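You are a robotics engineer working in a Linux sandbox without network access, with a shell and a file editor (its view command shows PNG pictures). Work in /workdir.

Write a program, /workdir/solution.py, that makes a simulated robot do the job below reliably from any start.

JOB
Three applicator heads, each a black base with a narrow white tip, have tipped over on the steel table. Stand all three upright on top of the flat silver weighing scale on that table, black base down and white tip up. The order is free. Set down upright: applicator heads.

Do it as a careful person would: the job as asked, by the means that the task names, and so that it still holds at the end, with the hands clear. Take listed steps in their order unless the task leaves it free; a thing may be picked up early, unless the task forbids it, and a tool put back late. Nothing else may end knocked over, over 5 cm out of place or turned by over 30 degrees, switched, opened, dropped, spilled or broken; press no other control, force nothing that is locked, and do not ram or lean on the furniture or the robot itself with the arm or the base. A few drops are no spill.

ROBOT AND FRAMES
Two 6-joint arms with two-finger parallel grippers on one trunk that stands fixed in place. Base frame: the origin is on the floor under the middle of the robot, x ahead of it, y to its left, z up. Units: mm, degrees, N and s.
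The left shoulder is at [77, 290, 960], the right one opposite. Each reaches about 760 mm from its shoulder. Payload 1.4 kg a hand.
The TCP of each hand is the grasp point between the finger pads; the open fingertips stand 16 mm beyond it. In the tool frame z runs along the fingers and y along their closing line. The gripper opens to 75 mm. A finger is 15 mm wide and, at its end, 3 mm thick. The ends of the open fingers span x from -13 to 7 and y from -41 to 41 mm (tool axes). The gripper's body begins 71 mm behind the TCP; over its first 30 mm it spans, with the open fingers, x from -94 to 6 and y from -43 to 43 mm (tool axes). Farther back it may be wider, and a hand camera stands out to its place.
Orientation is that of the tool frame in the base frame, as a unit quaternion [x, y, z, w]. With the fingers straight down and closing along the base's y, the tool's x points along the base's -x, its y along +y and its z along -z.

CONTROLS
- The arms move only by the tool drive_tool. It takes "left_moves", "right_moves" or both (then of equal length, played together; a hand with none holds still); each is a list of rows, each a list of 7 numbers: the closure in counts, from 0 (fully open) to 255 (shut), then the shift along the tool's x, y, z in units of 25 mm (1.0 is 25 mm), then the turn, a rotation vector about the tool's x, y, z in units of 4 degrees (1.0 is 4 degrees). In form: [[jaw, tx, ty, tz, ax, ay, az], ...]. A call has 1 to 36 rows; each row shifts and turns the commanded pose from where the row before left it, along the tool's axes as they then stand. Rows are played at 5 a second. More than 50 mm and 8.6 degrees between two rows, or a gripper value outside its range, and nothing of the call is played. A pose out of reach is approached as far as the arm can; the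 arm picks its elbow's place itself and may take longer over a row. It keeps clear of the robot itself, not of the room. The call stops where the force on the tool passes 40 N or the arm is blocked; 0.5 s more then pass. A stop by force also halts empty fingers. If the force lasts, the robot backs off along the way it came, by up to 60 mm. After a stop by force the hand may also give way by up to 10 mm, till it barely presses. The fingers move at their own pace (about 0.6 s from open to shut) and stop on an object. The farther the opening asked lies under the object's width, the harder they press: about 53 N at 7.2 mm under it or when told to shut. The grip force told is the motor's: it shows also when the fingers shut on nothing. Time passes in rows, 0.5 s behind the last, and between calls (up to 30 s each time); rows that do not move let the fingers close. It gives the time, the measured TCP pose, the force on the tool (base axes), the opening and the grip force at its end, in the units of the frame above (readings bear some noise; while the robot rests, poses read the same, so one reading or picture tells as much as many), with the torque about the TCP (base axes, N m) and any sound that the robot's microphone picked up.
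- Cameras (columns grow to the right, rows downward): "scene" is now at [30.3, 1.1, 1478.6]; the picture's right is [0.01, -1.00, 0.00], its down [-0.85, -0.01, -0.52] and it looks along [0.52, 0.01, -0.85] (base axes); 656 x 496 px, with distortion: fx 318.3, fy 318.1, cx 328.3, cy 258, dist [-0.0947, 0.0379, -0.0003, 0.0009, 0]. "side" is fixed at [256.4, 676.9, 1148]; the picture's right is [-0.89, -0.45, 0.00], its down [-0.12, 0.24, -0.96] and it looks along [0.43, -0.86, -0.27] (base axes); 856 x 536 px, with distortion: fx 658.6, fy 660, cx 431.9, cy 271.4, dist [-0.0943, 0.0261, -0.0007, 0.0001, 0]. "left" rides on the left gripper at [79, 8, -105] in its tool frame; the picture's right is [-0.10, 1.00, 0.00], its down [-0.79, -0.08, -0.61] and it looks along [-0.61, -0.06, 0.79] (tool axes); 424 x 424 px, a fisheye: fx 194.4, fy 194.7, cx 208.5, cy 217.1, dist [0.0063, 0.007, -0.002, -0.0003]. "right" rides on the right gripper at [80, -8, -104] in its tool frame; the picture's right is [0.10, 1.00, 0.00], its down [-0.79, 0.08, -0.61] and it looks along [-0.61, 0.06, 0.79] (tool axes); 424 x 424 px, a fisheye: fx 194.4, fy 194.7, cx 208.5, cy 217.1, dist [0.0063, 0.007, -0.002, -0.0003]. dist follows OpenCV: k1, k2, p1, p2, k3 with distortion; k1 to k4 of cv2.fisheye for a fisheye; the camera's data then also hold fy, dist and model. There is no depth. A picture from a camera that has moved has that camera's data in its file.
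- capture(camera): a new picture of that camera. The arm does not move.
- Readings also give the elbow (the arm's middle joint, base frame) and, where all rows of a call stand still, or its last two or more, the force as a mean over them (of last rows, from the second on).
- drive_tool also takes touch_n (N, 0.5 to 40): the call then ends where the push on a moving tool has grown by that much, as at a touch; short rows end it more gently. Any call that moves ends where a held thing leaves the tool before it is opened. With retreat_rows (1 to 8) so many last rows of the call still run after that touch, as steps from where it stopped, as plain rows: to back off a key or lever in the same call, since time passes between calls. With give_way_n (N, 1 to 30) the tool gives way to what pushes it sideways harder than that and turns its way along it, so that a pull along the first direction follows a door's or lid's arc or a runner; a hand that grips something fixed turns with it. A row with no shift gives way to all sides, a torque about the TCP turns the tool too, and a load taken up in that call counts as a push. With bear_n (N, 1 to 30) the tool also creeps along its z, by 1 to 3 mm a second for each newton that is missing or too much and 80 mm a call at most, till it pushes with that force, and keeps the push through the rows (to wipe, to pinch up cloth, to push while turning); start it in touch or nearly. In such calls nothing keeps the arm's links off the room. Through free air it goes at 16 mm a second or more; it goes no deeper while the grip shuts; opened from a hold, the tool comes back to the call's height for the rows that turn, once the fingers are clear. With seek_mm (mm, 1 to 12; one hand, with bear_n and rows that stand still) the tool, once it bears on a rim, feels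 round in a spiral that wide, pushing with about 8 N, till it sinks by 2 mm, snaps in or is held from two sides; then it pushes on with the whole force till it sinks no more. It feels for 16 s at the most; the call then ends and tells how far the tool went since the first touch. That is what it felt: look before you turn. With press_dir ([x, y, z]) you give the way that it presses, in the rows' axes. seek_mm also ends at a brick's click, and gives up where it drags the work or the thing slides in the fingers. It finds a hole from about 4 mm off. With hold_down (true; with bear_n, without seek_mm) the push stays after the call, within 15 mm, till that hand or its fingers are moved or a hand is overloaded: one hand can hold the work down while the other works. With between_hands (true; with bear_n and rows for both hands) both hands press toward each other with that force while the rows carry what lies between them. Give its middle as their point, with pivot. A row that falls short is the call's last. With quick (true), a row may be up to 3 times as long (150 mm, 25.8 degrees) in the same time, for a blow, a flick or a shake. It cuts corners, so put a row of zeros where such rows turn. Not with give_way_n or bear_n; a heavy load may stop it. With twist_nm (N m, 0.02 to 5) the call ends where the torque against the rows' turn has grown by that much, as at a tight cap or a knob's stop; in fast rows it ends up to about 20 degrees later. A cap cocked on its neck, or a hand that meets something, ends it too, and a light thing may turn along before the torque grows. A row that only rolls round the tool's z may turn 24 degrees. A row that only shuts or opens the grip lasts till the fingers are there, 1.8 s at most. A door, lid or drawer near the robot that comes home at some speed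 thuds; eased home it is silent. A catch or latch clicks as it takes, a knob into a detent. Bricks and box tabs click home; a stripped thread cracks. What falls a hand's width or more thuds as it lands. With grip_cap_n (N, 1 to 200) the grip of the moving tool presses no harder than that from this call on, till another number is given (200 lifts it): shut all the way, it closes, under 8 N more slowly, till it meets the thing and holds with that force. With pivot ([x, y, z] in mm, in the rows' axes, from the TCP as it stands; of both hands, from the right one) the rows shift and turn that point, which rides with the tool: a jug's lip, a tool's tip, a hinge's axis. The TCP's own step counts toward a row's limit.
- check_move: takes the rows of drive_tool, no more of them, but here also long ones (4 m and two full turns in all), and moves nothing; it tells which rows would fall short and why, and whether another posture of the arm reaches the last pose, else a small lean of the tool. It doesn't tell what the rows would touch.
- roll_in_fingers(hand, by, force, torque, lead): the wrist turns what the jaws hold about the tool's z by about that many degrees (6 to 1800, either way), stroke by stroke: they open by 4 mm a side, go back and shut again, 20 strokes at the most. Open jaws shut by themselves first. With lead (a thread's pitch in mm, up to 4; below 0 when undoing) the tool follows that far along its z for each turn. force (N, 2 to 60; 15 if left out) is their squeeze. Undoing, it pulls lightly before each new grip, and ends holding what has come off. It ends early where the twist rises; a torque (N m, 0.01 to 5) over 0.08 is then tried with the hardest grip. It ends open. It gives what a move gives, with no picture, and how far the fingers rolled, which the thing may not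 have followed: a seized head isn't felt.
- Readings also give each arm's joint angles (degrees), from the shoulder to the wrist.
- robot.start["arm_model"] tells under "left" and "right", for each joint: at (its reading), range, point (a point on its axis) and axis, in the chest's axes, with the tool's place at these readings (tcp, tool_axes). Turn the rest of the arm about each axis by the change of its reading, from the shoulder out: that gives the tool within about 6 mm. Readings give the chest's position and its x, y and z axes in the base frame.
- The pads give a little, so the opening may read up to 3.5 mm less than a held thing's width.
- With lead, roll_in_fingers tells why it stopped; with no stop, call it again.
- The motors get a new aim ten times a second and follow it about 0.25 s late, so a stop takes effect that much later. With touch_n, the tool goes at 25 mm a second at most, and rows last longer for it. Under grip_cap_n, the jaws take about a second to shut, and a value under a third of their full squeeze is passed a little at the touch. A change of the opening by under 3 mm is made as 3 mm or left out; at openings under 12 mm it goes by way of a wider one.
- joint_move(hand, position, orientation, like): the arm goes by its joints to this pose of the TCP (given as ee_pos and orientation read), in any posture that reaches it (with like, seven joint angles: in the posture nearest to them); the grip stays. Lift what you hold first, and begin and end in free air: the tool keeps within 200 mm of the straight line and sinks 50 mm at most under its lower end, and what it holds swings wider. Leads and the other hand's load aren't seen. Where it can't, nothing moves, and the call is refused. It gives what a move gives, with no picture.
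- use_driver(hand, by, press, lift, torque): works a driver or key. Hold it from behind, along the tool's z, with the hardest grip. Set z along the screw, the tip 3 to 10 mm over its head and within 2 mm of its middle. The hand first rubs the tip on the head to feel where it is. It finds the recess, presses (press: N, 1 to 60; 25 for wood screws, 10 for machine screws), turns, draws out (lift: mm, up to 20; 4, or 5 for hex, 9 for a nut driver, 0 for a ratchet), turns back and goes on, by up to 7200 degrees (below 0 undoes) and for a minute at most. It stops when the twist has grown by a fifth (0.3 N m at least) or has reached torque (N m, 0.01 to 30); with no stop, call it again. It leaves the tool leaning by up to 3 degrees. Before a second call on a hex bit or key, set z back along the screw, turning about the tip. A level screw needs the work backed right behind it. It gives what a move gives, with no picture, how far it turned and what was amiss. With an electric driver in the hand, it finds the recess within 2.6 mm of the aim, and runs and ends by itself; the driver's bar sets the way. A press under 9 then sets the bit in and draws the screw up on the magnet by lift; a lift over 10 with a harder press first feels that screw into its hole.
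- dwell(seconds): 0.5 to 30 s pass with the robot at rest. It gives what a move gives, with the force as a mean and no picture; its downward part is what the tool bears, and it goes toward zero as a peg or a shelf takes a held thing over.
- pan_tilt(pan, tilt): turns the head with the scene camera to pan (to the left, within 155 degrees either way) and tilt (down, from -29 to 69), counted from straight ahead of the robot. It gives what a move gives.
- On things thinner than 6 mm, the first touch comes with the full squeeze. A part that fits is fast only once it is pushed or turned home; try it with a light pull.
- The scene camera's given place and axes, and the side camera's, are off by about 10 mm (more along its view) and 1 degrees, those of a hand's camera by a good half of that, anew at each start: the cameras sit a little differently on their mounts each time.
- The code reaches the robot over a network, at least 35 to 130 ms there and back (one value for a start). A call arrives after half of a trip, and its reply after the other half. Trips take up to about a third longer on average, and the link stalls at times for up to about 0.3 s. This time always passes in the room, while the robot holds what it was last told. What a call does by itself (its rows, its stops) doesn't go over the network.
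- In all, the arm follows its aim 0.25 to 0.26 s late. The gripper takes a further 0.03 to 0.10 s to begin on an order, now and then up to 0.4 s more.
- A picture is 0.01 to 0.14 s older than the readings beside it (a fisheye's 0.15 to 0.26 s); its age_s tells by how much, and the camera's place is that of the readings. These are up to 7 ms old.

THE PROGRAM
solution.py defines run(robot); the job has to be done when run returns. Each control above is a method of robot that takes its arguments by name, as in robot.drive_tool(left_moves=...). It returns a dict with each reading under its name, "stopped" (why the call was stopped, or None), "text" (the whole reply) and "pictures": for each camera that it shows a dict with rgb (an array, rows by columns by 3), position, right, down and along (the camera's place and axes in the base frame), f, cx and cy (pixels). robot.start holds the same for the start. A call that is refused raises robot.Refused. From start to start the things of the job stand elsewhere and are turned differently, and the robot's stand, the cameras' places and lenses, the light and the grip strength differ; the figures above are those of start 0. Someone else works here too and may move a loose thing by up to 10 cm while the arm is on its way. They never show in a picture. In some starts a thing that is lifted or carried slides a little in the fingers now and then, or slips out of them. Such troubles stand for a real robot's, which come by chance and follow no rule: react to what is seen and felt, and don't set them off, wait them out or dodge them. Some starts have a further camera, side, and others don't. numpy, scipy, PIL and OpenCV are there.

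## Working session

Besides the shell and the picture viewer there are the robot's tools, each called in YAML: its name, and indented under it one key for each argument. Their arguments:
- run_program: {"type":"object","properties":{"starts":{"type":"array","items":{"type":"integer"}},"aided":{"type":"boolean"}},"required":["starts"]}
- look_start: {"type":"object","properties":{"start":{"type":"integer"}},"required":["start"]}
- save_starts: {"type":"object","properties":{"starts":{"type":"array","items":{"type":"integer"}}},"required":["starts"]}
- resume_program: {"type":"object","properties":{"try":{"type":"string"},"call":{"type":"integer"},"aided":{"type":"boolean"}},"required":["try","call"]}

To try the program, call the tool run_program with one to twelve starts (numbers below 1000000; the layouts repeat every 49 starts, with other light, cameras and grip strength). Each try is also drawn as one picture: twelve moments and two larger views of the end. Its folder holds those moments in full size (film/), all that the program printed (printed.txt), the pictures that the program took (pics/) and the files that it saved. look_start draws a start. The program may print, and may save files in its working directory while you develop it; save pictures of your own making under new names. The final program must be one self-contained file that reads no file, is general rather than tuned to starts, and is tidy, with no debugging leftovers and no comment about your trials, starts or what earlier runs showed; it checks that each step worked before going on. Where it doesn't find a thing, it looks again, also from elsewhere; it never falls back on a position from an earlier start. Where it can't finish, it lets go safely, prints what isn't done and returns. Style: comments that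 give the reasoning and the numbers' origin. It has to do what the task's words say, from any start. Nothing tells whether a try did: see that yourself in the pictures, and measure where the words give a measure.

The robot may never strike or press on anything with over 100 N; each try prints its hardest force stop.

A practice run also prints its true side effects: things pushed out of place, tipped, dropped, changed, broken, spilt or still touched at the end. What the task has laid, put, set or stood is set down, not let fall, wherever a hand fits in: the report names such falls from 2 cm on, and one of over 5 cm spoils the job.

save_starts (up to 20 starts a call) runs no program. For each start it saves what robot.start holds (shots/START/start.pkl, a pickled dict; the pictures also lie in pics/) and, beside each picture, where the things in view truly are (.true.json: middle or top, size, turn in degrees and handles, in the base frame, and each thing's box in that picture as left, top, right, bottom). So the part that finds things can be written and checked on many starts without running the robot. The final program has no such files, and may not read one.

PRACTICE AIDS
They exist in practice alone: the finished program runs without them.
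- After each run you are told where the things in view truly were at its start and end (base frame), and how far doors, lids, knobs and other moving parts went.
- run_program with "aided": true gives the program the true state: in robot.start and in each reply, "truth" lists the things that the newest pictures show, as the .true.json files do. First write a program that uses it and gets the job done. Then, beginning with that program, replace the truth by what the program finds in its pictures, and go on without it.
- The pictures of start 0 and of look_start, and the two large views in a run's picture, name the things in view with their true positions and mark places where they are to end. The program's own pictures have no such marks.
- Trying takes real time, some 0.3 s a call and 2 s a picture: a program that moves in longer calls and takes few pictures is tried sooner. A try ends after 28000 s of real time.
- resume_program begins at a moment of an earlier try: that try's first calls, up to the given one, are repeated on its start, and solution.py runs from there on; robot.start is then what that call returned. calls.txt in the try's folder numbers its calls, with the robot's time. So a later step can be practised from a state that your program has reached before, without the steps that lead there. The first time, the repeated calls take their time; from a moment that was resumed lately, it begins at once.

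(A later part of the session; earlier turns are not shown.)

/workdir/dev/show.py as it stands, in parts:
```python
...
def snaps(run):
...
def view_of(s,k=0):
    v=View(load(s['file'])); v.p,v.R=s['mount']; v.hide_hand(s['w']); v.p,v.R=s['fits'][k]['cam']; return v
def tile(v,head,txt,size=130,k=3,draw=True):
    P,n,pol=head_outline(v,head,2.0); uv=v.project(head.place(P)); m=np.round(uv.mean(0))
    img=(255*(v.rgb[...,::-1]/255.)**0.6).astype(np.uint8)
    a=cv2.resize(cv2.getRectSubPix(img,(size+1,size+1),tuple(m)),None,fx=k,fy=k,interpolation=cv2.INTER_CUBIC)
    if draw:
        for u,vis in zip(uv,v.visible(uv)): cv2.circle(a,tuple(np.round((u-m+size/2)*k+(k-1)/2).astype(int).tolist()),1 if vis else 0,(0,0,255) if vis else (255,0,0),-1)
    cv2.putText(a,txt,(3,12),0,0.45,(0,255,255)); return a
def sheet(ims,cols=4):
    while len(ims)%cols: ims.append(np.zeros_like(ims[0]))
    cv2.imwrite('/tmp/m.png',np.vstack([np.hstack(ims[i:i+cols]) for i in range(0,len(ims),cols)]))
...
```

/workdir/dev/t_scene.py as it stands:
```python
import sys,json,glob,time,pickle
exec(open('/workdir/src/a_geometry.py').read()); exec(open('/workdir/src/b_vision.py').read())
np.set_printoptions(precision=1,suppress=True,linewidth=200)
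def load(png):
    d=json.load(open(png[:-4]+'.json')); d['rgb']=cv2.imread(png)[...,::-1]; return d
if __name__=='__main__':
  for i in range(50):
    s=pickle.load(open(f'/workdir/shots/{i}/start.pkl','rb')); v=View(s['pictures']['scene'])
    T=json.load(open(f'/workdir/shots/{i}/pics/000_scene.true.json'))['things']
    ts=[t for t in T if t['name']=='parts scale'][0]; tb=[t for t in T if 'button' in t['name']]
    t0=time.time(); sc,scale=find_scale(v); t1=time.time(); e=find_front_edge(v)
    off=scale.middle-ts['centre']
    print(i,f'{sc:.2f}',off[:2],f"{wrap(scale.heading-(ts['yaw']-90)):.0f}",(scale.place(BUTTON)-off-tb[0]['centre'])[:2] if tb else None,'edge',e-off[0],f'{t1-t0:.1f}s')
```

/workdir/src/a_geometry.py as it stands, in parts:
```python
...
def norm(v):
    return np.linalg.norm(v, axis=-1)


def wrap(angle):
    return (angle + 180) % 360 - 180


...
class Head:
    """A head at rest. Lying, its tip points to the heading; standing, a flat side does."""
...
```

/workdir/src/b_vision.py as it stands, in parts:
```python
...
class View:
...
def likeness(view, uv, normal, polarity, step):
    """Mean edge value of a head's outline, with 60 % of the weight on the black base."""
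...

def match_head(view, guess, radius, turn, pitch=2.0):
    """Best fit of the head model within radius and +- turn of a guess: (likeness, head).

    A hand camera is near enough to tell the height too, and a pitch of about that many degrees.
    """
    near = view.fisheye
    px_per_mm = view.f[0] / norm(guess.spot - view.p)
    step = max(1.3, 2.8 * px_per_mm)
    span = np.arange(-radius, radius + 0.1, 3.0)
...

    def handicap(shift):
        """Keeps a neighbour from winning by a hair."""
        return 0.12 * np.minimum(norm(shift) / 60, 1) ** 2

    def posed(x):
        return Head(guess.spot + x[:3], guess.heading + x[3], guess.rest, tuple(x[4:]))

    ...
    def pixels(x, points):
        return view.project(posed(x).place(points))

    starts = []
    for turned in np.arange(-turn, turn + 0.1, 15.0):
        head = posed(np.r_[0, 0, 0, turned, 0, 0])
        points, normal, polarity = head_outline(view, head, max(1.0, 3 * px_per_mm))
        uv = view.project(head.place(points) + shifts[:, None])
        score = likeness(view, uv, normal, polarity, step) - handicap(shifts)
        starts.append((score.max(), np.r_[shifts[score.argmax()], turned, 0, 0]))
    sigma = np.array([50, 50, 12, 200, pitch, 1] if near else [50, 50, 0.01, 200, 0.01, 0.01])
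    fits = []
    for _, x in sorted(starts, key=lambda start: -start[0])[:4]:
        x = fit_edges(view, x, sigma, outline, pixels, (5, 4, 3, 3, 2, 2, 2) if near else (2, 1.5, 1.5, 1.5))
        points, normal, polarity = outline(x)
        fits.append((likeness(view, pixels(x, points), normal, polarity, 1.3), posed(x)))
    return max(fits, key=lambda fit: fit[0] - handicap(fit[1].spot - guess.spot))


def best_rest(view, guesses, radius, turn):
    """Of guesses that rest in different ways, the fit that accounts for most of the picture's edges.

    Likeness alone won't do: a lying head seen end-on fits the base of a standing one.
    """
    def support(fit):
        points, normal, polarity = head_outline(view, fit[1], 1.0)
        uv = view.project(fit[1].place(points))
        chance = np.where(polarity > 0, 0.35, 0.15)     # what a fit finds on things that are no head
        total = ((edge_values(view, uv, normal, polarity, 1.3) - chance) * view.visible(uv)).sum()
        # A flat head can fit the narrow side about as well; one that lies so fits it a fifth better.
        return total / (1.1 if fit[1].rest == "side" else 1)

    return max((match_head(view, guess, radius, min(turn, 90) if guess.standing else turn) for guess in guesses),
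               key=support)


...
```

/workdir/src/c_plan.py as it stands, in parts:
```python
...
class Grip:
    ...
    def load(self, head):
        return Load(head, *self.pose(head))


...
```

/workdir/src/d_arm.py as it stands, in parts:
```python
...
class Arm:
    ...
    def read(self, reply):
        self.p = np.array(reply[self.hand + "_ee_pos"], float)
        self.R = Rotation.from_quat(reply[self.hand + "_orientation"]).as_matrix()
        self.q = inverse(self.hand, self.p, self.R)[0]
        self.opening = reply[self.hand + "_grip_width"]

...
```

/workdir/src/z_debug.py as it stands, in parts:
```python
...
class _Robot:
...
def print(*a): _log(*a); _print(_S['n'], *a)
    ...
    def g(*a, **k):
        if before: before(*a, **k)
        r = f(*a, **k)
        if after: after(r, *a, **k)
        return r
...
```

```bash
cd /workdir; grep -v "     err\|scale (" runs/021_start177147/log.txt | awk -F'[][]' '{split($2,a," "); if (a[1]<=200) print}' | cut -c1-150 | grep -v "fit 0.[0-4]"; awk -F'[][]' '{split($2,a," "); if (a[1]>200 && a[1]<=222) print}' runs/021_start177147/log.txt | cut -c1-170
```

```text
[  6   124] SURVEY edge 538.0 ['[ 746.2 -138.2  800. ] h-89', '[681.3 174.1 800. ] h-87', '[ 596.9 -102.8  800. ] h-107'] 
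[  8   131]    fit 0.65 [607.3 -76.1 787.9] h52 d [ 10.4  26.7 -12.1] lean [4.6 0.2] 
[  8   131]    fit 0.77 [595.4 -82.6 788.3] h31 SIDE d [ -1.5  20.2 -11.7] lean [ 4.3 -1.4] 
[  8   131]    fit 0.56 [596.5 -79.2 783.7] h-71 STANDING d [ -0.3  23.6 -16.3] lean [4.7 0.4] 
[  9   131]   inspected right [595.4 -82.6 788.3] h31 SIDE offset [ -1.5  20.2 -11.7]
[  9   131] FETCH right o56 tilt40 cost2 -> [ 608.5 -164.   788.3] h75
[ 11   136]    fit 0.59 [606.6 -78.3 789.9] h55 d [11.3  4.4  1.6] lean [-0.4  0.4] 
[ 11   136]    fit 0.77 [609.9 -75.2 779.7] h33 SIDE d [14.5  7.4 -8.6] lean [ 1.  -0.2] 
[ 13   139]    fit 0.74 [621.9 -74.2 780. ] h18 SIDE d [11.9  1.   0.3] lean [-4.8 -2.2] 
[ 15   141]    fit 0.75 [622.5 -82.  780.5] h2 SIDE d [ 0.6 -7.7  0.6] lean [-0.5 -2.5] 
[ 18   145]    fit 0.67 [594.2 -90.3 772.7] h-10 SIDE d [-28.3  -8.3  -7.8] lean [-3.2 -0.3] 
[ 21   148]    fit 0.72 [ 593.2 -103.1  765.7] h-28 SIDE d [ -1.  -12.9  -7.1] lean [ 3.  -0.6] 
[ 24   153]    fit 0.77 [597.7 -96.1 774.2] h-11 SIDE d [4.5 7.1 8.5] lean [-6.3  1.2] 
[ 28   158]    fit 0.68 [ 586.5 -102.6  770.4] h-26 SIDE d [-11.2  -6.5  -3.8] lean [-1.2 -0.3] 
[ 30   162] Setback: the fingers do not get into place.
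[ 33   168] SURVEY edge 540.0 ['[ 746.1 -138.2  800. ] h-90', '[681.5 174.1 800. ] h-86', '[542.1 -98.3 800. ] h-89'] 
[ 35   175]    fit 0.96 [540.8 -98.9 774.3] h-83 d [  0.2 -20.7 -14. ] lean [-1.6  1.8] 
[ 35   175]    fit 0.81 [543.7 -96.  767.2] h-76 SIDE d [  3.  -17.9 -21.2] lean [ 1.1 -1.6] 
[ 35   175]    fit 0.53 [538.1 -83.2 781.1] h-76 STANDING d [-2.6 -5.1 -7.3] lean [3.8 0.7] 
[ 36   175]   inspected right [540.8 -98.9 774.3] h-83 offset [ -1.3  -0.6 -25.7]
[ 36   175] STAND right o48 tilt35 cost3
[ 36   175]   spot [707.1 -19.8 792.3] az23 tilt56 of 62 inset70
[ 38   182]    fit 0.86 [548.4 -90.8 791.2] h-84 d [ 7.6  8.  16.9] lean [-0.6  0. ] 
[ 38   182]    fit 0.62 [541.3 -92.1 789.7] h-93 SIDE d [ 0.5  6.8 15.4] lean [-5.2 -0.1] 
[ 40   184]    fit 0.83 [548.1 -88.5 790.8] h-84 d [-0.3  2.3 -0.4] lean [ 0.4 -0. ] 
[ 43   187]    fit 0.80 [549.6 -88.5 792.1] h-85 d [ 1.5 -0.   1.2] lean [0.1 0.2] 
[ 43   187]   in place, miss [ 0.7 -2.  -1.3]
[ 44   190]    grip 0 -> 30.4
[ 46   192]   spot [673.1  16.9 792.3] az27 tilt54 of 63 inset50
[ 50   206]   spot [673.1  16.9 792.3] az27 tilt54 of 63 inset50
[ 52   213]    fit 0.95 [550.1 -87.9 790.9] h-83 d [ 0.5  0.6 -1.2] lean [0.1 0.3] 
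[ 52   213]   spot [710.2 -49.6 792.3] az21 tilt54 of 63 inset40
[ 61   226]    touch True [1.6 2.8 2.6]
[ 62   228]    grip 50 -> 50.4
[ 64   230]    fit 0.90 [720.6 -47.2 789.1] h11 d [ 8.8 -0.4 -5.8] lean [-1.3  0.7] 
[ 64   230]    fit 0.67 [703.6 -39.9 783.1] h38 SIDE d [ -8.2   6.9 -11.8] lean [-2.1  0.4] 
[ 64   230]    fit 0.88 [702.1 -50.4 792.2] h16 STANDING d [-9.7 -3.6 -2.7] lean [4.2 0.8] 
[ 66   237] SURVEY edge 538.0 ['[691.5 -54.5 818. ] h-6 STANDING DONE', '[ 746.2 -138.2  800. ] h-89', '[681.3 174.3 800. ] h-86'] 
[ 68   244]    fit 0.87 [ 763.5 -126.2  765. ] h-87 d [18.6 12.5 -9.3] lean [-4.1  1.6] 
[ 68   244]    fit 0.80 [798.6 -88.8 746.6] h12 SIDE d [ 53.7  50.  -27.8] lean [-5.4 -0.5] 
[ 68   244]    fit 0.52 [ 736.5 -125.5  778.5] h-29 STANDING d [-8.4 13.3  4.2] lean [4.6 0.1] 
[ 69   244] Setback: the head has been moved.
[ 72   251] SURVEY edge 538.0 ['[691.4 -54.6 818. ] h-6 STANDING DONE', '[ 746.  -138.3  800. ] h-90', '[681.6 174.2 800. ] h-86'] 
[ 74   258]    fit 0.89 [ 765.  -125.   764.8] h-86 d [20.2 13.9 -9.6] lean [-3.9  1.5] 
[ 74   258]    fit 0.76 [775.2 -91.5 750.7] h48 SIDE d [ 30.5  47.4 -23.6] lean [0.5 0.1] 
[ 74   258]    fit 0.55 [ 742.9 -121.   777.8] h-75 STANDING d [-1.8 17.9  3.4] lean [-3.7 -1. ] 
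[ 75   258]   inspected right [ 765.  -125.   764.8] h-86 offset [ 18.9  13.3 -35.2]
[ 75   258] DRAG right o0 tilt63 cost0 [-148.   -15.4   -0. ]
[ 77   264]    fit 0.78 [ 770.4 -130.4  768.9] h-88 d [ 5.4 -5.4  4.1] lean [1.5 1.6] 
[ 77   264]    fit 0.55 [ 796.4 -162.1  733.9] h-91 SIDE d [ 31.4 -37.1 -30.9] lean [-0.6 -0.3] 
[ 79   266]    fit 0.93 [ 773.4 -130.7  770.7] h-91 d [ 3.  -0.3  1.7] lean [-2.9  2.2] 
[ 79   266]   in place, miss [ 1.1 -8.6 14.5]
[ 84   282] SURVEY edge 538.0 ['[691.4 -54.6 818. ] h-7 STANDING DONE', '[ 699.  -142.3  800. ] h-92', '[681.3 174.3 800. ] h-86'] 
[ 86   289]    fit 0.83 [ 714.5 -130.3  768.6] h-88 d [-3.4 -1.3  3.8] lean [-4.2  1.6] 
[ 86   289]    fit 0.74 [729.6 -92.  751.4] h50 SIDE d [ 11.7  37.  -13.4] lean [1.4 0. ] 
[ 86   289]    fit 0.62 [ 724.9 -100.7  763.7] h-29 STANDING d [ 7.  28.3 -1.1] lean [6.5 0.3] 
[ 87   289]   inspected right [ 714.5 -130.3  768.6] h-88 offset [ 15.5  12.1 -31.4]
[ 87   289] DRAG right o0 tilt48 cost0 [-101.   -8.   -0.]
[ 89   295]    fit 0.80 [ 714.9 -136.2  772.6] h-89 d [ 0.4 -5.9  4. ] lean [-0.6  1.2] 
[ 89   295]    fit 0.55 [ 719.7 -146.6  757.1] h-90 SIDE d [  5.2 -16.3 -11.4] lean [-5.3  0. ] 
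[ 91   297]    fit 0.82 [ 720.5 -138.5  772.1] h-88 d [ 5.6 -2.4 -0.5] lean [-3.5  2.4] 
[ 93   299]    fit 0.86 [ 719.  -137.5  774.8] h-87 d [-1.5  1.   2.7] lean [-2.6  2.9] 
[ 93   299]   in place, miss [-0.6 -1.6 11. ]
[ 98   313] SURVEY edge 538.0 ['[691.4 -54.6 818. ] h-6 STANDING DONE', '[ 602.2 -150.7  800. ] h-74', '[681.3 174.1 800. ] h-86'] 
[100   319]    fit 0.89 [ 610.1 -140.1  772.5] h-73 d [-7.6 -1.5  3.9] lean [-2.7  2.1] 
[100   319]    fit 0.80 [ 631.8 -119.1  748.7] h-50 SIDE d [ 14.1  19.5 -19.8] lean [ 8.1 -1.6] 
[100   319]    fit 0.60 [ 620.3 -112.7  763.5] h90 STANDING d [ 2.6 26.  -5.1] lean [-2.8 -0.4] 
[101   319]   inspected right [ 610.1 -140.1  772.5] h-73 offset [  7.9  10.6 -27.5]
[101   319] FETCH right o60 tilt31 cost11 -> [595.9 -92.  772.5] h-98
[103   322]    fit 0.92 [ 608.  -148.3  781.6] h-73 d [-2.1 -8.2  9.1] lean [-2.7  4.3] 
[103   322]    fit 0.80 [ 627.1 -136.9  760.6] h-58 SIDE d [ 17.    3.2 -11.9] lean [ 3.3 -2.3] 
[106   326]    fit 0.79 [ 616.7 -148.3  778.5] h-77 d [ 8.7 -0.  -3.1] lean [-5.6  2.5] 
[109   330]    fit 0.84 [ 611.7 -148.3  780.9] h-74 d [ 2.3  2.9 -1.1] lean [-2.7  3.4] 
[112   333]    fit 0.78 [ 613.9 -144.4  779.9] h-75 d [ 2.2  3.9 -0.9] lean [-2.5  3.2] 
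[112   333]   in place, miss [ 3.2 -1.5  4.3]
[113   336]    grip 0 -> 43.5
[121   348]    touch True [3.1 3.8 6.4]
[122   350]    grip 64 -> 63.5
[125   357] SURVEY edge 538.0 ['[691.4 -54.6 818. ] h-5 STANDING DONE', '[589.1 -95.3 800. ] h-97', '[681.4 174.4 800. ] h-86'] 
[127   363]    fit 0.84 [594.  -87.7 772. ] h-90 d [-3.  -3.  -0.5] lean [-1.4  1.4] 
[127   363]    fit 0.69 [601.9 -80.  760.5] h-79 SIDE d [  4.9   4.7 -12. ] lean [ 2.7 -0.7] 
[127   363]    fit 0.63 [621.8 -41.5 746.7] h-28 STANDING d [ 24.8  43.2 -25.8] lean [4.3 0.1] 
[128   363]   inspected right [594.  -87.7 772. ] h-90 offset [  4.9   7.6 -28. ]
[128   363] STAND right o56 tilt35 cost4
[128   363]   spot [669.4  24.  790. ] az28 tilt56 of 62 inset40
[130   370]    fit 0.90 [602.3 -85.7 785. ] h-97 d [ 8.2  2.  13.1] lean [-1.2  0.2] 
[130   370]    fit 0.65 [607.1 -87.  776.9] h-99 SIDE d [13.1  0.7  4.9] lean [-6.   0.4] 
[132   372] Setback: the head is not where it was.
[135   380] SURVEY edge 538.0 ['[691.4 -54.6 818. ] h-7 STANDING DONE', '[586.3 -95.1 800. ] h-95', '[681.1 174.1 800. ] h-87'] 
[137   386]    fit 0.86 [591.2 -88.1 771.9] h-90 d [-0.  -0.6 -0.1] lean [-2.5  1.4] 
[137   386]    fit 0.69 [601.3 -79.1 758.8] h-79 SIDE d [ 10.1   8.4 -13.2] lean [ 1.9 -0.6] 
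[137   386]    fit 0.57 [605.7 -58.6 764.5] h-104 STANDING d [14.5 28.9 -7.5] lean [5.3 0.3] 
[138   386]   inspected right [591.2 -88.1 771.9] h-90 offset [  4.9   7.1 -28.1]
[138   386] FETCH right o56 tilt40 cost6 -> [ 581.9 -188.   771.9] h128
[140   392]    fit 0.83 [595.1 -86.4 787.3] h-95 d [ 3.9  1.6 15.5] lean [-3.9  1.4] 
[142   393]    fit 0.89 [594.2 -87.7 785.5] h-96 d [-0.9 -1.3 -1.9] lean [-7.5  0.3] 
[144   395]    fit 0.90 [592.9 -88.1 785.1] h-97 d [-1.3 -0.4 -0.3] lean [-7.3  0.8] 
[147   398]    fit 0.89 [592.5 -88.2 785.6] h-97 d [-0.5 -0.1  0.4] lean [-7.   0.8] 
[147   398]   in place, miss [ 1.1 -2.7  4.7]
[148   403]    grip 0 -> 31.3
[155   417]    touch True [-3.9 -1.  11.5]
[156   419]    grip 51 -> 51.3
[159   425] SURVEY edge 538.0 ['[691.4 -54.6 818. ] h-6 STANDING DONE', '[ 568.8 -186.7  800. ] h138', '[681.2 174.3 800. ] h-86'] 
[161   431]    fit 0.98 [ 569.2 -180.2  776.2] h132 d [-4.5 -0.6  4.4] lean [-4.9 -2.6] 
[161   431]    fit 0.89 [ 599.4 -167.4  749.5] h113 SIDE d [ 25.7  12.2 -22.3] lean [3.5 1.5] 
[161   431]    fit 0.57 [ 583.9 -189.7  777.6] h-37 STANDING d [ 10.1 -10.    5.7] lean [-5.3  1. ] 
[162   431]   inspected right [ 569.2 -180.2  776.2] h132 offset [  0.4   6.5 -23.8]
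[162   431] STAND right o56 tilt35 cost0
[162   431]   spot [665.6  21.1 794.2] az28 tilt56 of 59 inset40
[164   438]    fit 0.96 [ 578.2 -191.7  790.8] h135 d [  9.  -11.5  14.5] lean [-0.5  0.2] 
[164   438]    fit 0.66 [ 583.3 -189.3  765.6] h138 SIDE d [ 14.1  -9.2 -10.6] lean [-1.1  0.1] 
[166   440]    fit 0.93 [ 579.1 -192.1  788.9] h135 d [ 0.9 -0.4 -1.9] lean [-1.5 -0. ] 
[169   444]    fit 0.93 [ 580.8 -190.8  787.6] h135 d [ 1.7  1.3 -1.3] lean [-1.1  0.2] 
[173   449]    fit 0.93 [ 580.9 -190.8  788.5] h135 d [ 0.1 -0.   0.9] lean [-1.  -0.2] 
[173   449]   in place, miss [-1.7 -2.7  5.1]
[174   453]    grip 0 -> 30.6
[176   455]   spot [665.6  21.1 794.2] az13 tilt56 of 62 inset40
[179   462]    fit 0.85 [ 581.5 -189.6  788.1] h136 d [ 0.6  1.2 -0.3] lean [-2.9  0.1] 
[179   462]   spot [665.6  21.1 794.2] az13 tilt57 of 60 inset40
[187   474]    touch True [1.2 3.1 4.7]
[188   475]    grip 51 -> 50.6
[190   478]    fit 0.91 [677.2  26.5 789. ] h26 d [10.4  2.4 -9.9] lean [ 0.2 -0.6] 
[190   478]    fit 0.74 [694.4  37.6 772.9] h27 SIDE d [ 27.6  13.4 -26. ] lean [-0.2 -0. ] 
[190   478]    fit 0.94 [659.9  17.7 793. ] h24 STANDING d [-6.9 -6.4 -5.9] lean [5.5 0.7] 
[192   484] SURVEY edge 538.0 ['[691.4 -54.7 818. ] h-7 STANDING DONE', '[651.7  17.3 818. ] h10 STANDING DONE', '[681.1 174.5 800. ] h-86'] 
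[194   491]    fit 0.97 [693.7 183.7 792.9] h-90 d [12.2  2.7 -7.1] lean [-2.6  0.4] 
[194   491]    fit 0.73 [690.3 204.  792.1] h-3 SIDE d [ 8.8 23.  -7.9] lean [3.4 0.8] 
[194   491]    fit 0.57 [706.1 193.  787.2] h-58 STANDING d [ 24.7  12.  -12.8] lean [0.3 1.1] 
[195   491]   inspected left [693.7 183.7 792.9] h-90 offset [12.6  9.2 -7.1]
[195   491] DRAG left o0 tilt42 cost0 [-83.1  15.3  -0. ]
[197   498]    fit 0.88 [685.8 178.9 796.9] h-90 d [-7.8 -4.8  4. ] lean [-2.1 -0.6] 
[197   498]    fit 0.50 [683.2 183.9 795.3] h-102 SIDE d [-10.5   0.2   2.4] lean [-3.  1.] 
[199   500]    fit 0.76 [686.2 178.5 798.2] h-91 d [ 0.3 -0.4  1.3] lean [-1.2 -0.3] 
[199   500]   in place, miss [-0.6 -1.2 19.8]
[201   507]      err [10.2 -1.9 11.3] [-0.1 -2.5 -0.3] at [616.4 196.5 819.4] D382 w0.0 F [ 4.9 -1.4 -0.7]
[202   509]      err [-0.2 -1.1 -3.4] [-0.1  0.1  0.2] at [606.  197.3 864.7] D388 w0.0 F [-0.8  0.1 -3. ]
[203   515]      err [3.4 2.4 7.3] [ 0.6 -1.1 -0.3] at [303.4 432.4 977.3] D334 w0.0 F [2.  0.  1.4]
[204   515]    scale () 0.76 [709.8  20.8] -82
[204   515] SURVEY edge 540.0 ['[691.4 -54.7 818. ] h-2 STANDING DONE', '[651.7  17.3 818. ] h11 STANDING DONE', '[604.2 191.9 800. ] h-105'] 
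[205   521]      err [ 0.5 -0.   0. ] [ 0.2 -0.  -0. ] at [562.3 286.1 872.9] D468 w0.0 F [-7.9  0.4 -0.5]
[206   521]    fit 0.97 [611.7 202.2 791.1] h-103 d [-5.1  1.1 -1.7] lean [-1.3  0.4] 
[206   521]    fit 0.85 [627.1 214.8 780.7] h-9 SIDE d [ 10.4  13.7 -12.2] lean [8.7 0.7] 
[206   521]    fit 0.53 [600.6 223.3 811. ] h-107 STANDING d [-16.1  22.2  18.2] lean [-1.   1.3] 
[207   521]    scale (6,) 0.78 [709.8  20.8] -83
[207   521]    scale (130,) 0.78 [709.8  20.8] -83
[207   521]   inspected left [611.7 202.2 791.1] h-103 offset [ 7.5 10.3 -8.9]
[207   521] FETCH left o60 tilt31 cost11 -> [586.5 224.  791.1] h-120
[208   524]      err [ 1.9 -0.5  4.1] [-0.1 -0.6 -0.1] at [606.7 202.  865.2] D470 w59.6 F [-3.   1.4  0.5]
[209   524]    fit 0.96 [610.2 201.3 796.7] h-105 d [-1.5 -0.9  5.6] lean [-0.8  1. ] 
[209   524]    fit 0.94 [611.9 200.6 789.8] h-104 SIDE d [ 0.2 -1.6 -1.4] lean [-4.  -1.8] 
[210   526]      err [-2.3  0.8 -3. ] [-0.   0.8  0.2] at [600.9 202.4 835.7] D463 w59.6 F [ 0.2 -0.3  1.7]
[211   526]    fit 0.89 [609.4 200.3 796.5] h-105 d [-0.7 -1.  -0.2] lean [-1.4  1.4] 
[212   528]      err [-0.4 -0.2 -1.1] [-0.   0.3 -0.3] at [602.1 200.6 822.4] D459 w59.6 F [-0.4 -0.2  1.9]
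[213   530]      err [-0.2 -0.3  5.9] [-0.1  0.1 -0. ] at [602.3 200.5 820.4] D458 w59.6 F [ 5.5 -1.1  6.3]
[214   530]    fit 0.81 [610.3 200.3 796.5] h-105 d [ 0.9 -0.1 -0.1] lean [-2.1  1.3] 
[214   530]   in place, miss [ 0.5 -0.2  3.7]
[215   533]    STOP stopped in row 1 (left hand): the held thing left the tool; the commanded pose is now the measured one
[215   533] Setback: the left arm stopped: stopped in row 1 (left hand): the held thing left the tool; the commanded pose is now the measured one.
[216   535]      err [-0.7 -1.  -4.2] [ 0.3  0.8 -0.2] at [603.6 197.1 850.7] D466 w15.6 F [-0.4 -0.2 -1.3]
[217   539]      err [ 0.8 -1.   3.3] [ 0.7 -0.7 -0.1] at [300.8 429.  973.3] D329 w15.6 F [3.6 0.5 1.5]
[218   539]    scale () 0.75 [709.8  20.8] -82
[220   543]    scale () 0.76 [708.8  25.1] -84
[222   546]    scale () 0.74 [711.8  15.3] -84
```

View /workdir/runs/021_start177147/film.png

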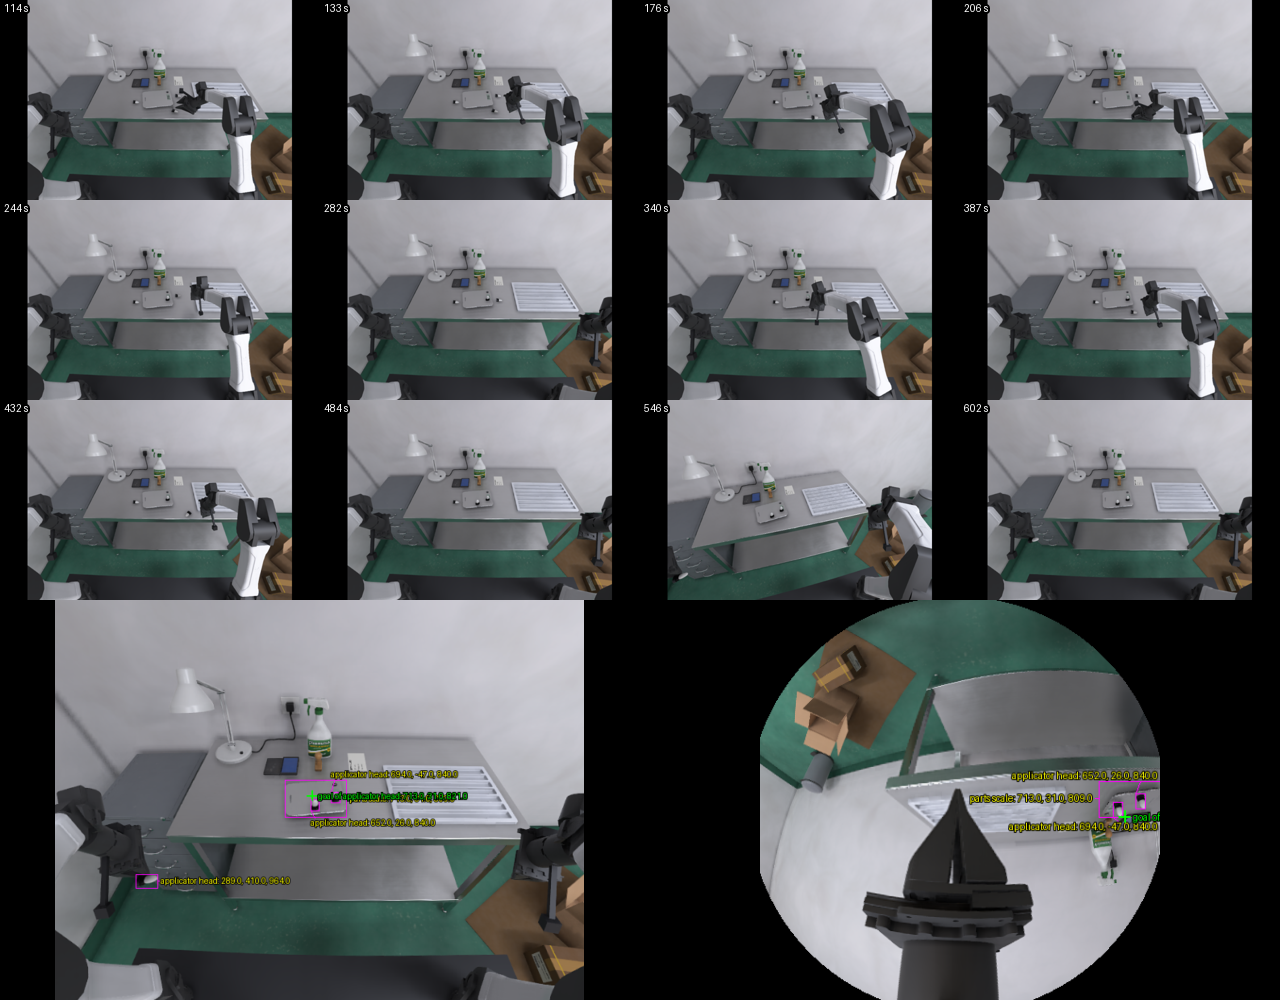

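```bash
cd /workdir/dev; python3 - <<'EOF'
from show import *
def snaps2(run):
    d=glob.glob(f'/workdir/runs/{run}*')[0]
    S=pickle.load(open(f'{d}/snaps.pkl','rb'))
    files=sorted((f for f in os.listdir(f'{d}/pics') if f.endswith('.png') and not f.startswith('000') and ('left' in f or 'right' in f)),key=lambda f:int(f.split('_')[0]))[2:]
    out={}
    for s,f in zip(S,files): s['file']=f"{d}/pics/{f}"; out[s['n']]=s
    return out
S=snaps2('021'); ims=[]
for n in (8,11,13):
    s=S[n]; v=view_of(s); f=max(s['fits'],key=lambda f:f['score'])
    ims.append(tile(v,Head(*f['head']),f"{n} {f['score']:.2f}"))
    sc,h=match_head(v,Head(np.array([596,-98,780.]),-104.,'side'),24,30); ims.append(tile(v,h,f"{n} {sc:.2f} {h.spot} {h.heading:.0f}"))
for n in (132,214):
    s=S[n]; v=view_of(s); f=max(s['fits'],key=lambda f:f['score'])
    ims.append(tile(v,Head(*f['head']),f"{n} {f['score']:.2f}",size=130))
sheet(ims)
print([ (f['score'],f['head']) for f in S[132]['fits']])
EOF
grep -n "^\[13[0-2]\|^\[ 6[89]" ../runs/021_start177147/log.txt | cut -c1-160
```

```text
[(np.float64(0.43558971830971194), (array([617.5, -77.3, 797.3]), np.float64(-97.5835057544927), 'flat', (np.float64(6.310711779497302), np.float64(-0.008196798870843717))))]
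91:[ 68   244]    fit 0.87 [ 763.5 -126.2  765. ] h-87 d [18.6 12.5 -9.3] lean [-4.1  1.6] 
92:[ 68   244]    fit 0.80 [798.6 -88.8 746.6] h12 SIDE d [ 53.7  50.  -27.8] lean [-5.4 -0.5] 
93:[ 68   244]    fit 0.52 [ 736.5 -125.5  778.5] h-29 STANDING d [-8.4 13.3  4.2] lean [4.6 0.1] 
94:[ 69   244] Setback: the head has been moved.
187:[130   370]    fit 0.90 [602.3 -85.7 785. ] h-97 d [ 8.2  2.  13.1] lean [-1.2  0.2] 
188:[130   370]    fit 0.65 [607.1 -87.  776.9] h-99 SIDE d [13.1  0.7  4.9] lean [-6.   0.4] 
189:[131   372]      err [ 0.9 -1.4  8.9] [ 0.7 -1.3 -0.3] at [603.5 -81.2 833.6] D487 w55.9 F [-13.5  -2.3   0.9]
190:[132   372]    fit 0.44 [617.5 -77.3 797.3] h-98 d [15.2  8.4 12.3] lean [ 6.3 -0. ] 
191:[132   372] Setback: the head is not where it was.
```

View /tmp/m.png

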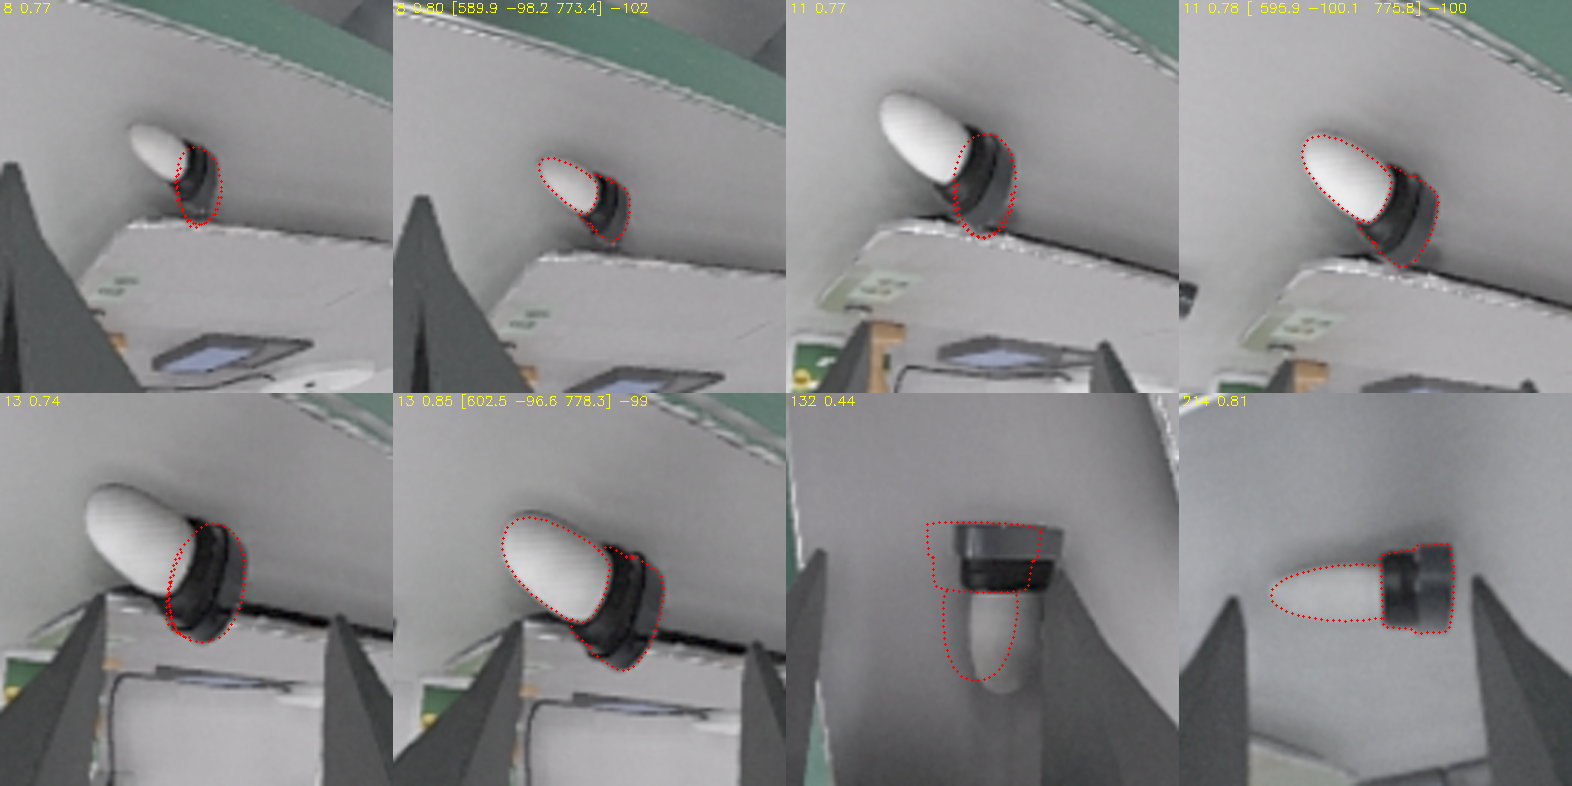

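```bash
cd /workdir/dev; cat t13.py; echo ------; cat t14.py
```

```text
# robustness of the first look: perturb the guess and count wrong fits
from show import *
import time
rng=np.random.default_rng(0)
cases=[]
for d in sorted(glob.glob('/workdir/runs/016*')):
    run=os.path.basename(d); S=snaps(run)
    lines=open(d+'/log.txt').read().split('\n')
    seen=set()
    for l in lines:
        if 'inspected' in l:
            n=int(l[1:4])-1; hand=l.split('inspected')[1].split()[0]
            if hand not in seen: seen.add(hand); cases.append((run,n,S[n]))
bad=0;tot=0;t0=time.time()
for run,n,s in cases:
    v=view_of(s); ref=Head(*s['fits'][0]['head'])
    if '60051' in run and n==141: ref=Head(np.array([637.2,182.7,808.7]),-95.)
    res=[]
    for k in range(int(sys.argv[1])):
        g=ref.spot+np.r_[rng.uniform(-20,20,2),rng.choice([-22,-16,16,22])]
        if k==0: g=s['fits'][0]['guess'][0]
        sc,h=identify_head(v,g,48)
        ok=norm(h.spot-ref.spot)<10 and abs(wrap(h.heading-ref.heading))<12 and not h.standing
        tot+=1; bad+=not ok
        if not ok: res.append(f"{sc:.2f} {np.round(h.spot-ref.spot)} h{wrap(h.heading):.0f} dz{g[2]-ref.spot[2]:.0f}")
    if res: print(run,n,f"{s['fits'][0]['score']:.2f}",res,flush=True)
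print(bad,tot,(time.time()-t0)/tot)
------
# regression: redo every logged hand-camera fit with the present matcher
from show import *
tot=0;chg=0
for d in sorted(glob.glob('/workdir/runs/'+sys.argv[1]+'*')):
    run=os.path.basename(d); S=snaps(run); L=open(d+'/log.txt').read().split('\n')
    for n,s in S.items():
        F=s['fits']
        if not F or len(F)>2: continue
        v=view_of(s); g=Head(*F[0]['guess'])
        if len(F)==2:
            sc,h=identify_head(v,g.spot,48 if norm(F[0]["head"][0]-g.spot)>22 and any("inspected" in l and int(l[1:4])==n+1 for l in L if l) else 21)
            f=[f for f in F if f['head'][2]==h.standing][0]
            insp=[l for l in L if 'inspected' in l and int(l[1:4])==n+1]
            was=('STANDING' in insp[0]) if insp else True
            if was!=h.standing: print(run,n,'kind changed',h)
        else:
            load_look=any('spot' in l and int(l[1:4])==n for l in L if l)
            sc,h=match_head(v,g,9,0,pitch=10) if load_look else match_head(v,g,15,15)
            f=F[0]
        o=Head(*f['head']); tot+=1
        if norm(o.spot-h.spot)>2.5 or abs(wrap(o.heading-h.heading))>6 and not h.standing:
            chg+=1; print(run,n,len(F),f"{f['score']:.2f}->{sc:.2f}",h.spot-o.spot,f'{wrap(h.heading-o.heading):.0f}','old d',o.spot-g.spot,flush=True)
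print(chg,tot)
```

```bash
cd /workdir; cp src/b_vision.py dev/b_vision_old.py; python3 - <<'EOF'
def sub(path, old, new):
    s = open(path).read()
    assert s.count(old) == 1, (path, old)
    open(path, 'w').write(s.replace(old, new))
sub('src/b_vision.py', '''    def handicap(shift):
        """Keeps a neighbour from winning by a hair."""
        return 0.12 * np.minimum(norm(shift) / 60, 1) ** 2
''', '''    def merit(score, shift, points):
        """Likeness beyond chance (0.3) times the outline's length, so that a base alone doesn't pass
        for a head seen end-on. The handicap for the shift keeps a neighbour from winning by a hair.
        """
        return (score - 0.3 - 0.12 * np.minimum(norm(shift) / 60, 1) ** 2) * len(points)
''')
sub('src/b_vision.py', '''        score = likeness(view, uv, normal, polarity, step) - handicap(shifts)
        starts.append((score.max(), np.r_[shifts[score.argmax()], turned, 0, 0]))
''', '''        merits = merit(likeness(view, uv, normal, polarity, step), shifts, points)
        starts.append((merits.max(), np.r_[shifts[merits.argmax()], turned, 0, 0]))
''')
sub('src/b_vision.py', '''        fits.append((likeness(view, pixels(x, points), normal, polarity, 1.3), posed(x)))
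    return max(fits, key=lambda fit: fit[0] - handicap(fit[1].spot - guess.spot))
''', '''        score = likeness(view, pixels(x, points), normal, polarity, 1.3)
        fits.append((merit(score, x[:3], points), score, posed(x)))
    return max(fits, key=lambda fit: fit[0])[1:]
''')
EOF
cd dev; cat > t21.py <<'EOF'
# old against new matcher on logged views
from show import *
import t_scene
new=match_head
src=open('b_vision_old.py').read(); a=src.index('def match_head'); b=src.index('def best_rest')
exec(src[a:b].replace('def match_head','def old'))
tot=chg=0
def cmp(tag,v,g,*a,**k):
    global tot,chg
    (s0,o),(s1,h)=old(v,g,*a,**k),new(v,g,*a,**k); tot+=1
    if max(s0,s1)>0.55 and (norm(o.spot-h.spot)>2.5 or abs(wrap(o.heading-h.heading))>7 and not h.standing):
        chg+=1; print(tag,g.rest,f"{s0:.2f}->{s1:.2f}",h.spot-o.spot,f'{wrap(h.heading-o.heading):.0f}','old d',o.spot-g.spot,flush=True)
for pat in sys.argv[1:]:
  for d in sorted(glob.glob('/workdir/runs/'+pat+'*')):
    run=os.path.basename(d); S=snaps(run); L=[l for l in open(d+'/log.txt').read().split('\n') if l]; seen=set()
    for n,s in S.items():
        F=s['fits']
        if not F or len(F)>2: continue
        v=view_of(s); g=Head(*F[0]['guess'])
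        if len(F)==2:
            insp=[l for l in L if 'inspected' in l and int(l[1:4])==n+1]
            if insp: cmp(f'{run} {n} insp',v,g,24 if s['hand'] in seen else 48,180); seen.add(s['hand'])
            else: cmp(f'{run} {n} post',v,Head(*F[1]['guess']),21,90)
        elif not any(' spot ' in l and int(l[1:4])==n for l in L): cmp(f'{run} {n} down',v,g,15,15)
print(chg,tot)
EOF
(python3 t21.py 016 017_start70[0-4] > /tmp/a.txt 2>&1 &); python3 t21.py 017_start70[5-9] 017_start71 018  > /tmp/b.txt 2>&1; sleep 5; cat /tmp/a.txt /tmp/b.txt
```

```text
016_start50036 134 down flat 0.73->0.73 [-2.6 -0.7  1.1] -3 old d [ 4.9  0.2 -1.4]
016_start60025 83 down flat 1.00->0.99 [4.5 8.5 0.3] 29 old d [-4.6 -4.6  0.3]
017_start70492 137 insp flat 0.96->0.94 [-1.9 -1.4  1.2] -7 old d [-3.3  9.8  1.4]
3 535
018_start177147 26 down flat 0.69->0.68 [-1.  -3.8  0.5] -16 old d [ 6.   5.9 -1.6]
018_start177147 54 insp flat 0.74->0.72 [-2.2 -1.3  1.8] 1 old d [ 4.8  1.7 -3.6]
018_start248832 151 down flat 1.00->0.99 [3.8 4.7 0.7] 15 old d [ 2.2 -6.8 -4.2]
018_start248832 154 down flat 0.96->0.96 [2.9 0.6 0.1] 9 old d [-5.5  3.3  4.7]
018_start248832 157 down flat 0.98->0.93 [8.  2.1 2.2] 23 old d [-2.3 -2.6 -3.7]
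018_start248832 170 down flat 1.00->0.99 [2.8 4.  0.4] 12 old d [ 2.1 -7.1 -2.7]
018_start248832 174 down flat 0.98->0.95 [-2.   0.8  1.9] -5 old d [-1.1 -0.3 -0.8]
018_start248832 178 down flat 0.98->0.97 [ 3.1  4.1 -0.1] 13 old d [1.2 2.8 0. ]
018_start248832 211 down flat 0.89->0.88 [-0.2 -0.8  3.3] 0 old d [ 0.2 -0.4  0.2]
9 632
```

```bash
cd /workdir/dev; python3 - <<'EOF'
from show import *
new=match_head
src=open('b_vision_old.py').read(); a=src.index('def match_head'); b=src.index('def best_rest')
exec(src[a:b].replace('def match_head','def old'))
ims=[]
for run,n in (('016_start60025',83),('018_start248832',151),('018_start248832',157),('018_start177147',26)):
    s=snaps(run)[n]; v=view_of(s); g=Head(*s['fits'][0]['guess'])
    for f in (old,new):
        sc,h=f(v,g,15,15); ims.append(tile(v,h,f"{n} {sc:.2f} h{h.heading:.0f} g{g.heading:.0f}"))
sheet(ims)
EOF
grep -n "^\[ 7[5-9]\|^\[ 8[0-9]" ../runs/016_start60025/log.txt | grep -v "err\|scale"| cut -c1-150;  grep -n "^\[14[5-9]\|^\[15[0-9]" ../runs/018_start248832/log.txt | grep -v "err\|scale"| cut -c1-150
```

```text
106:[ 76   152]    fit 0.92 [ 566.8 -142.7  800.7] h-25 d [-10.8   2.    2.2] lean [13.2 -1.6] 
108:[ 78   154]    fit 0.96 [ 571.4 -147.7  796.8] h-29 d [ 4.6 -5.  -4. ] lean [ 6.5 -0.4] 
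110:[ 80   156]    fit 0.97 [ 573.6 -150.1  796.3] h-24 d [ 2.3 -2.4 -0.5] lean [ 5.8 -0.9] 
113:[ 83   159]    fit 1.00 [ 569.3 -154.6  796.6] h-43 d [-4.4 -4.6  0.3] lean [5.7 1.4] 
114:[ 83   159]   in place, miss [-0.4 -1.1  4.2]
115:[ 84   163]    grip 0 -> 30.4
204:[146   298]    fit 0.95 [512.5 -61.5 802.3] h-60 d [1.2 1.6 0.3] lean [13.6 -0.8] 
206:[148   300]    fit 0.95 [512.4 -60.2 803.1] h-68 d [-0.1  1.2  0.9] lean [7.9 0.4] 
209:[151   303]    fit 1.00 [514.6 -67.1 798.9] h-73 d [ 2.2 -6.8 -4.2] lean [ 4.5 -0.4] 
212:[154   306]    fit 0.96 [509.  -63.8 803.6] h-80 d [-5.5  3.3  4.7] lean [6.5 1.5] 
215:[157   310]    fit 0.98 [506.8 -66.4 799.8] h-95 d [-2.3 -2.6 -3.7] lean [5.1 3.4] 
216:[157   310] Setback: the head is out of reach that way.
```

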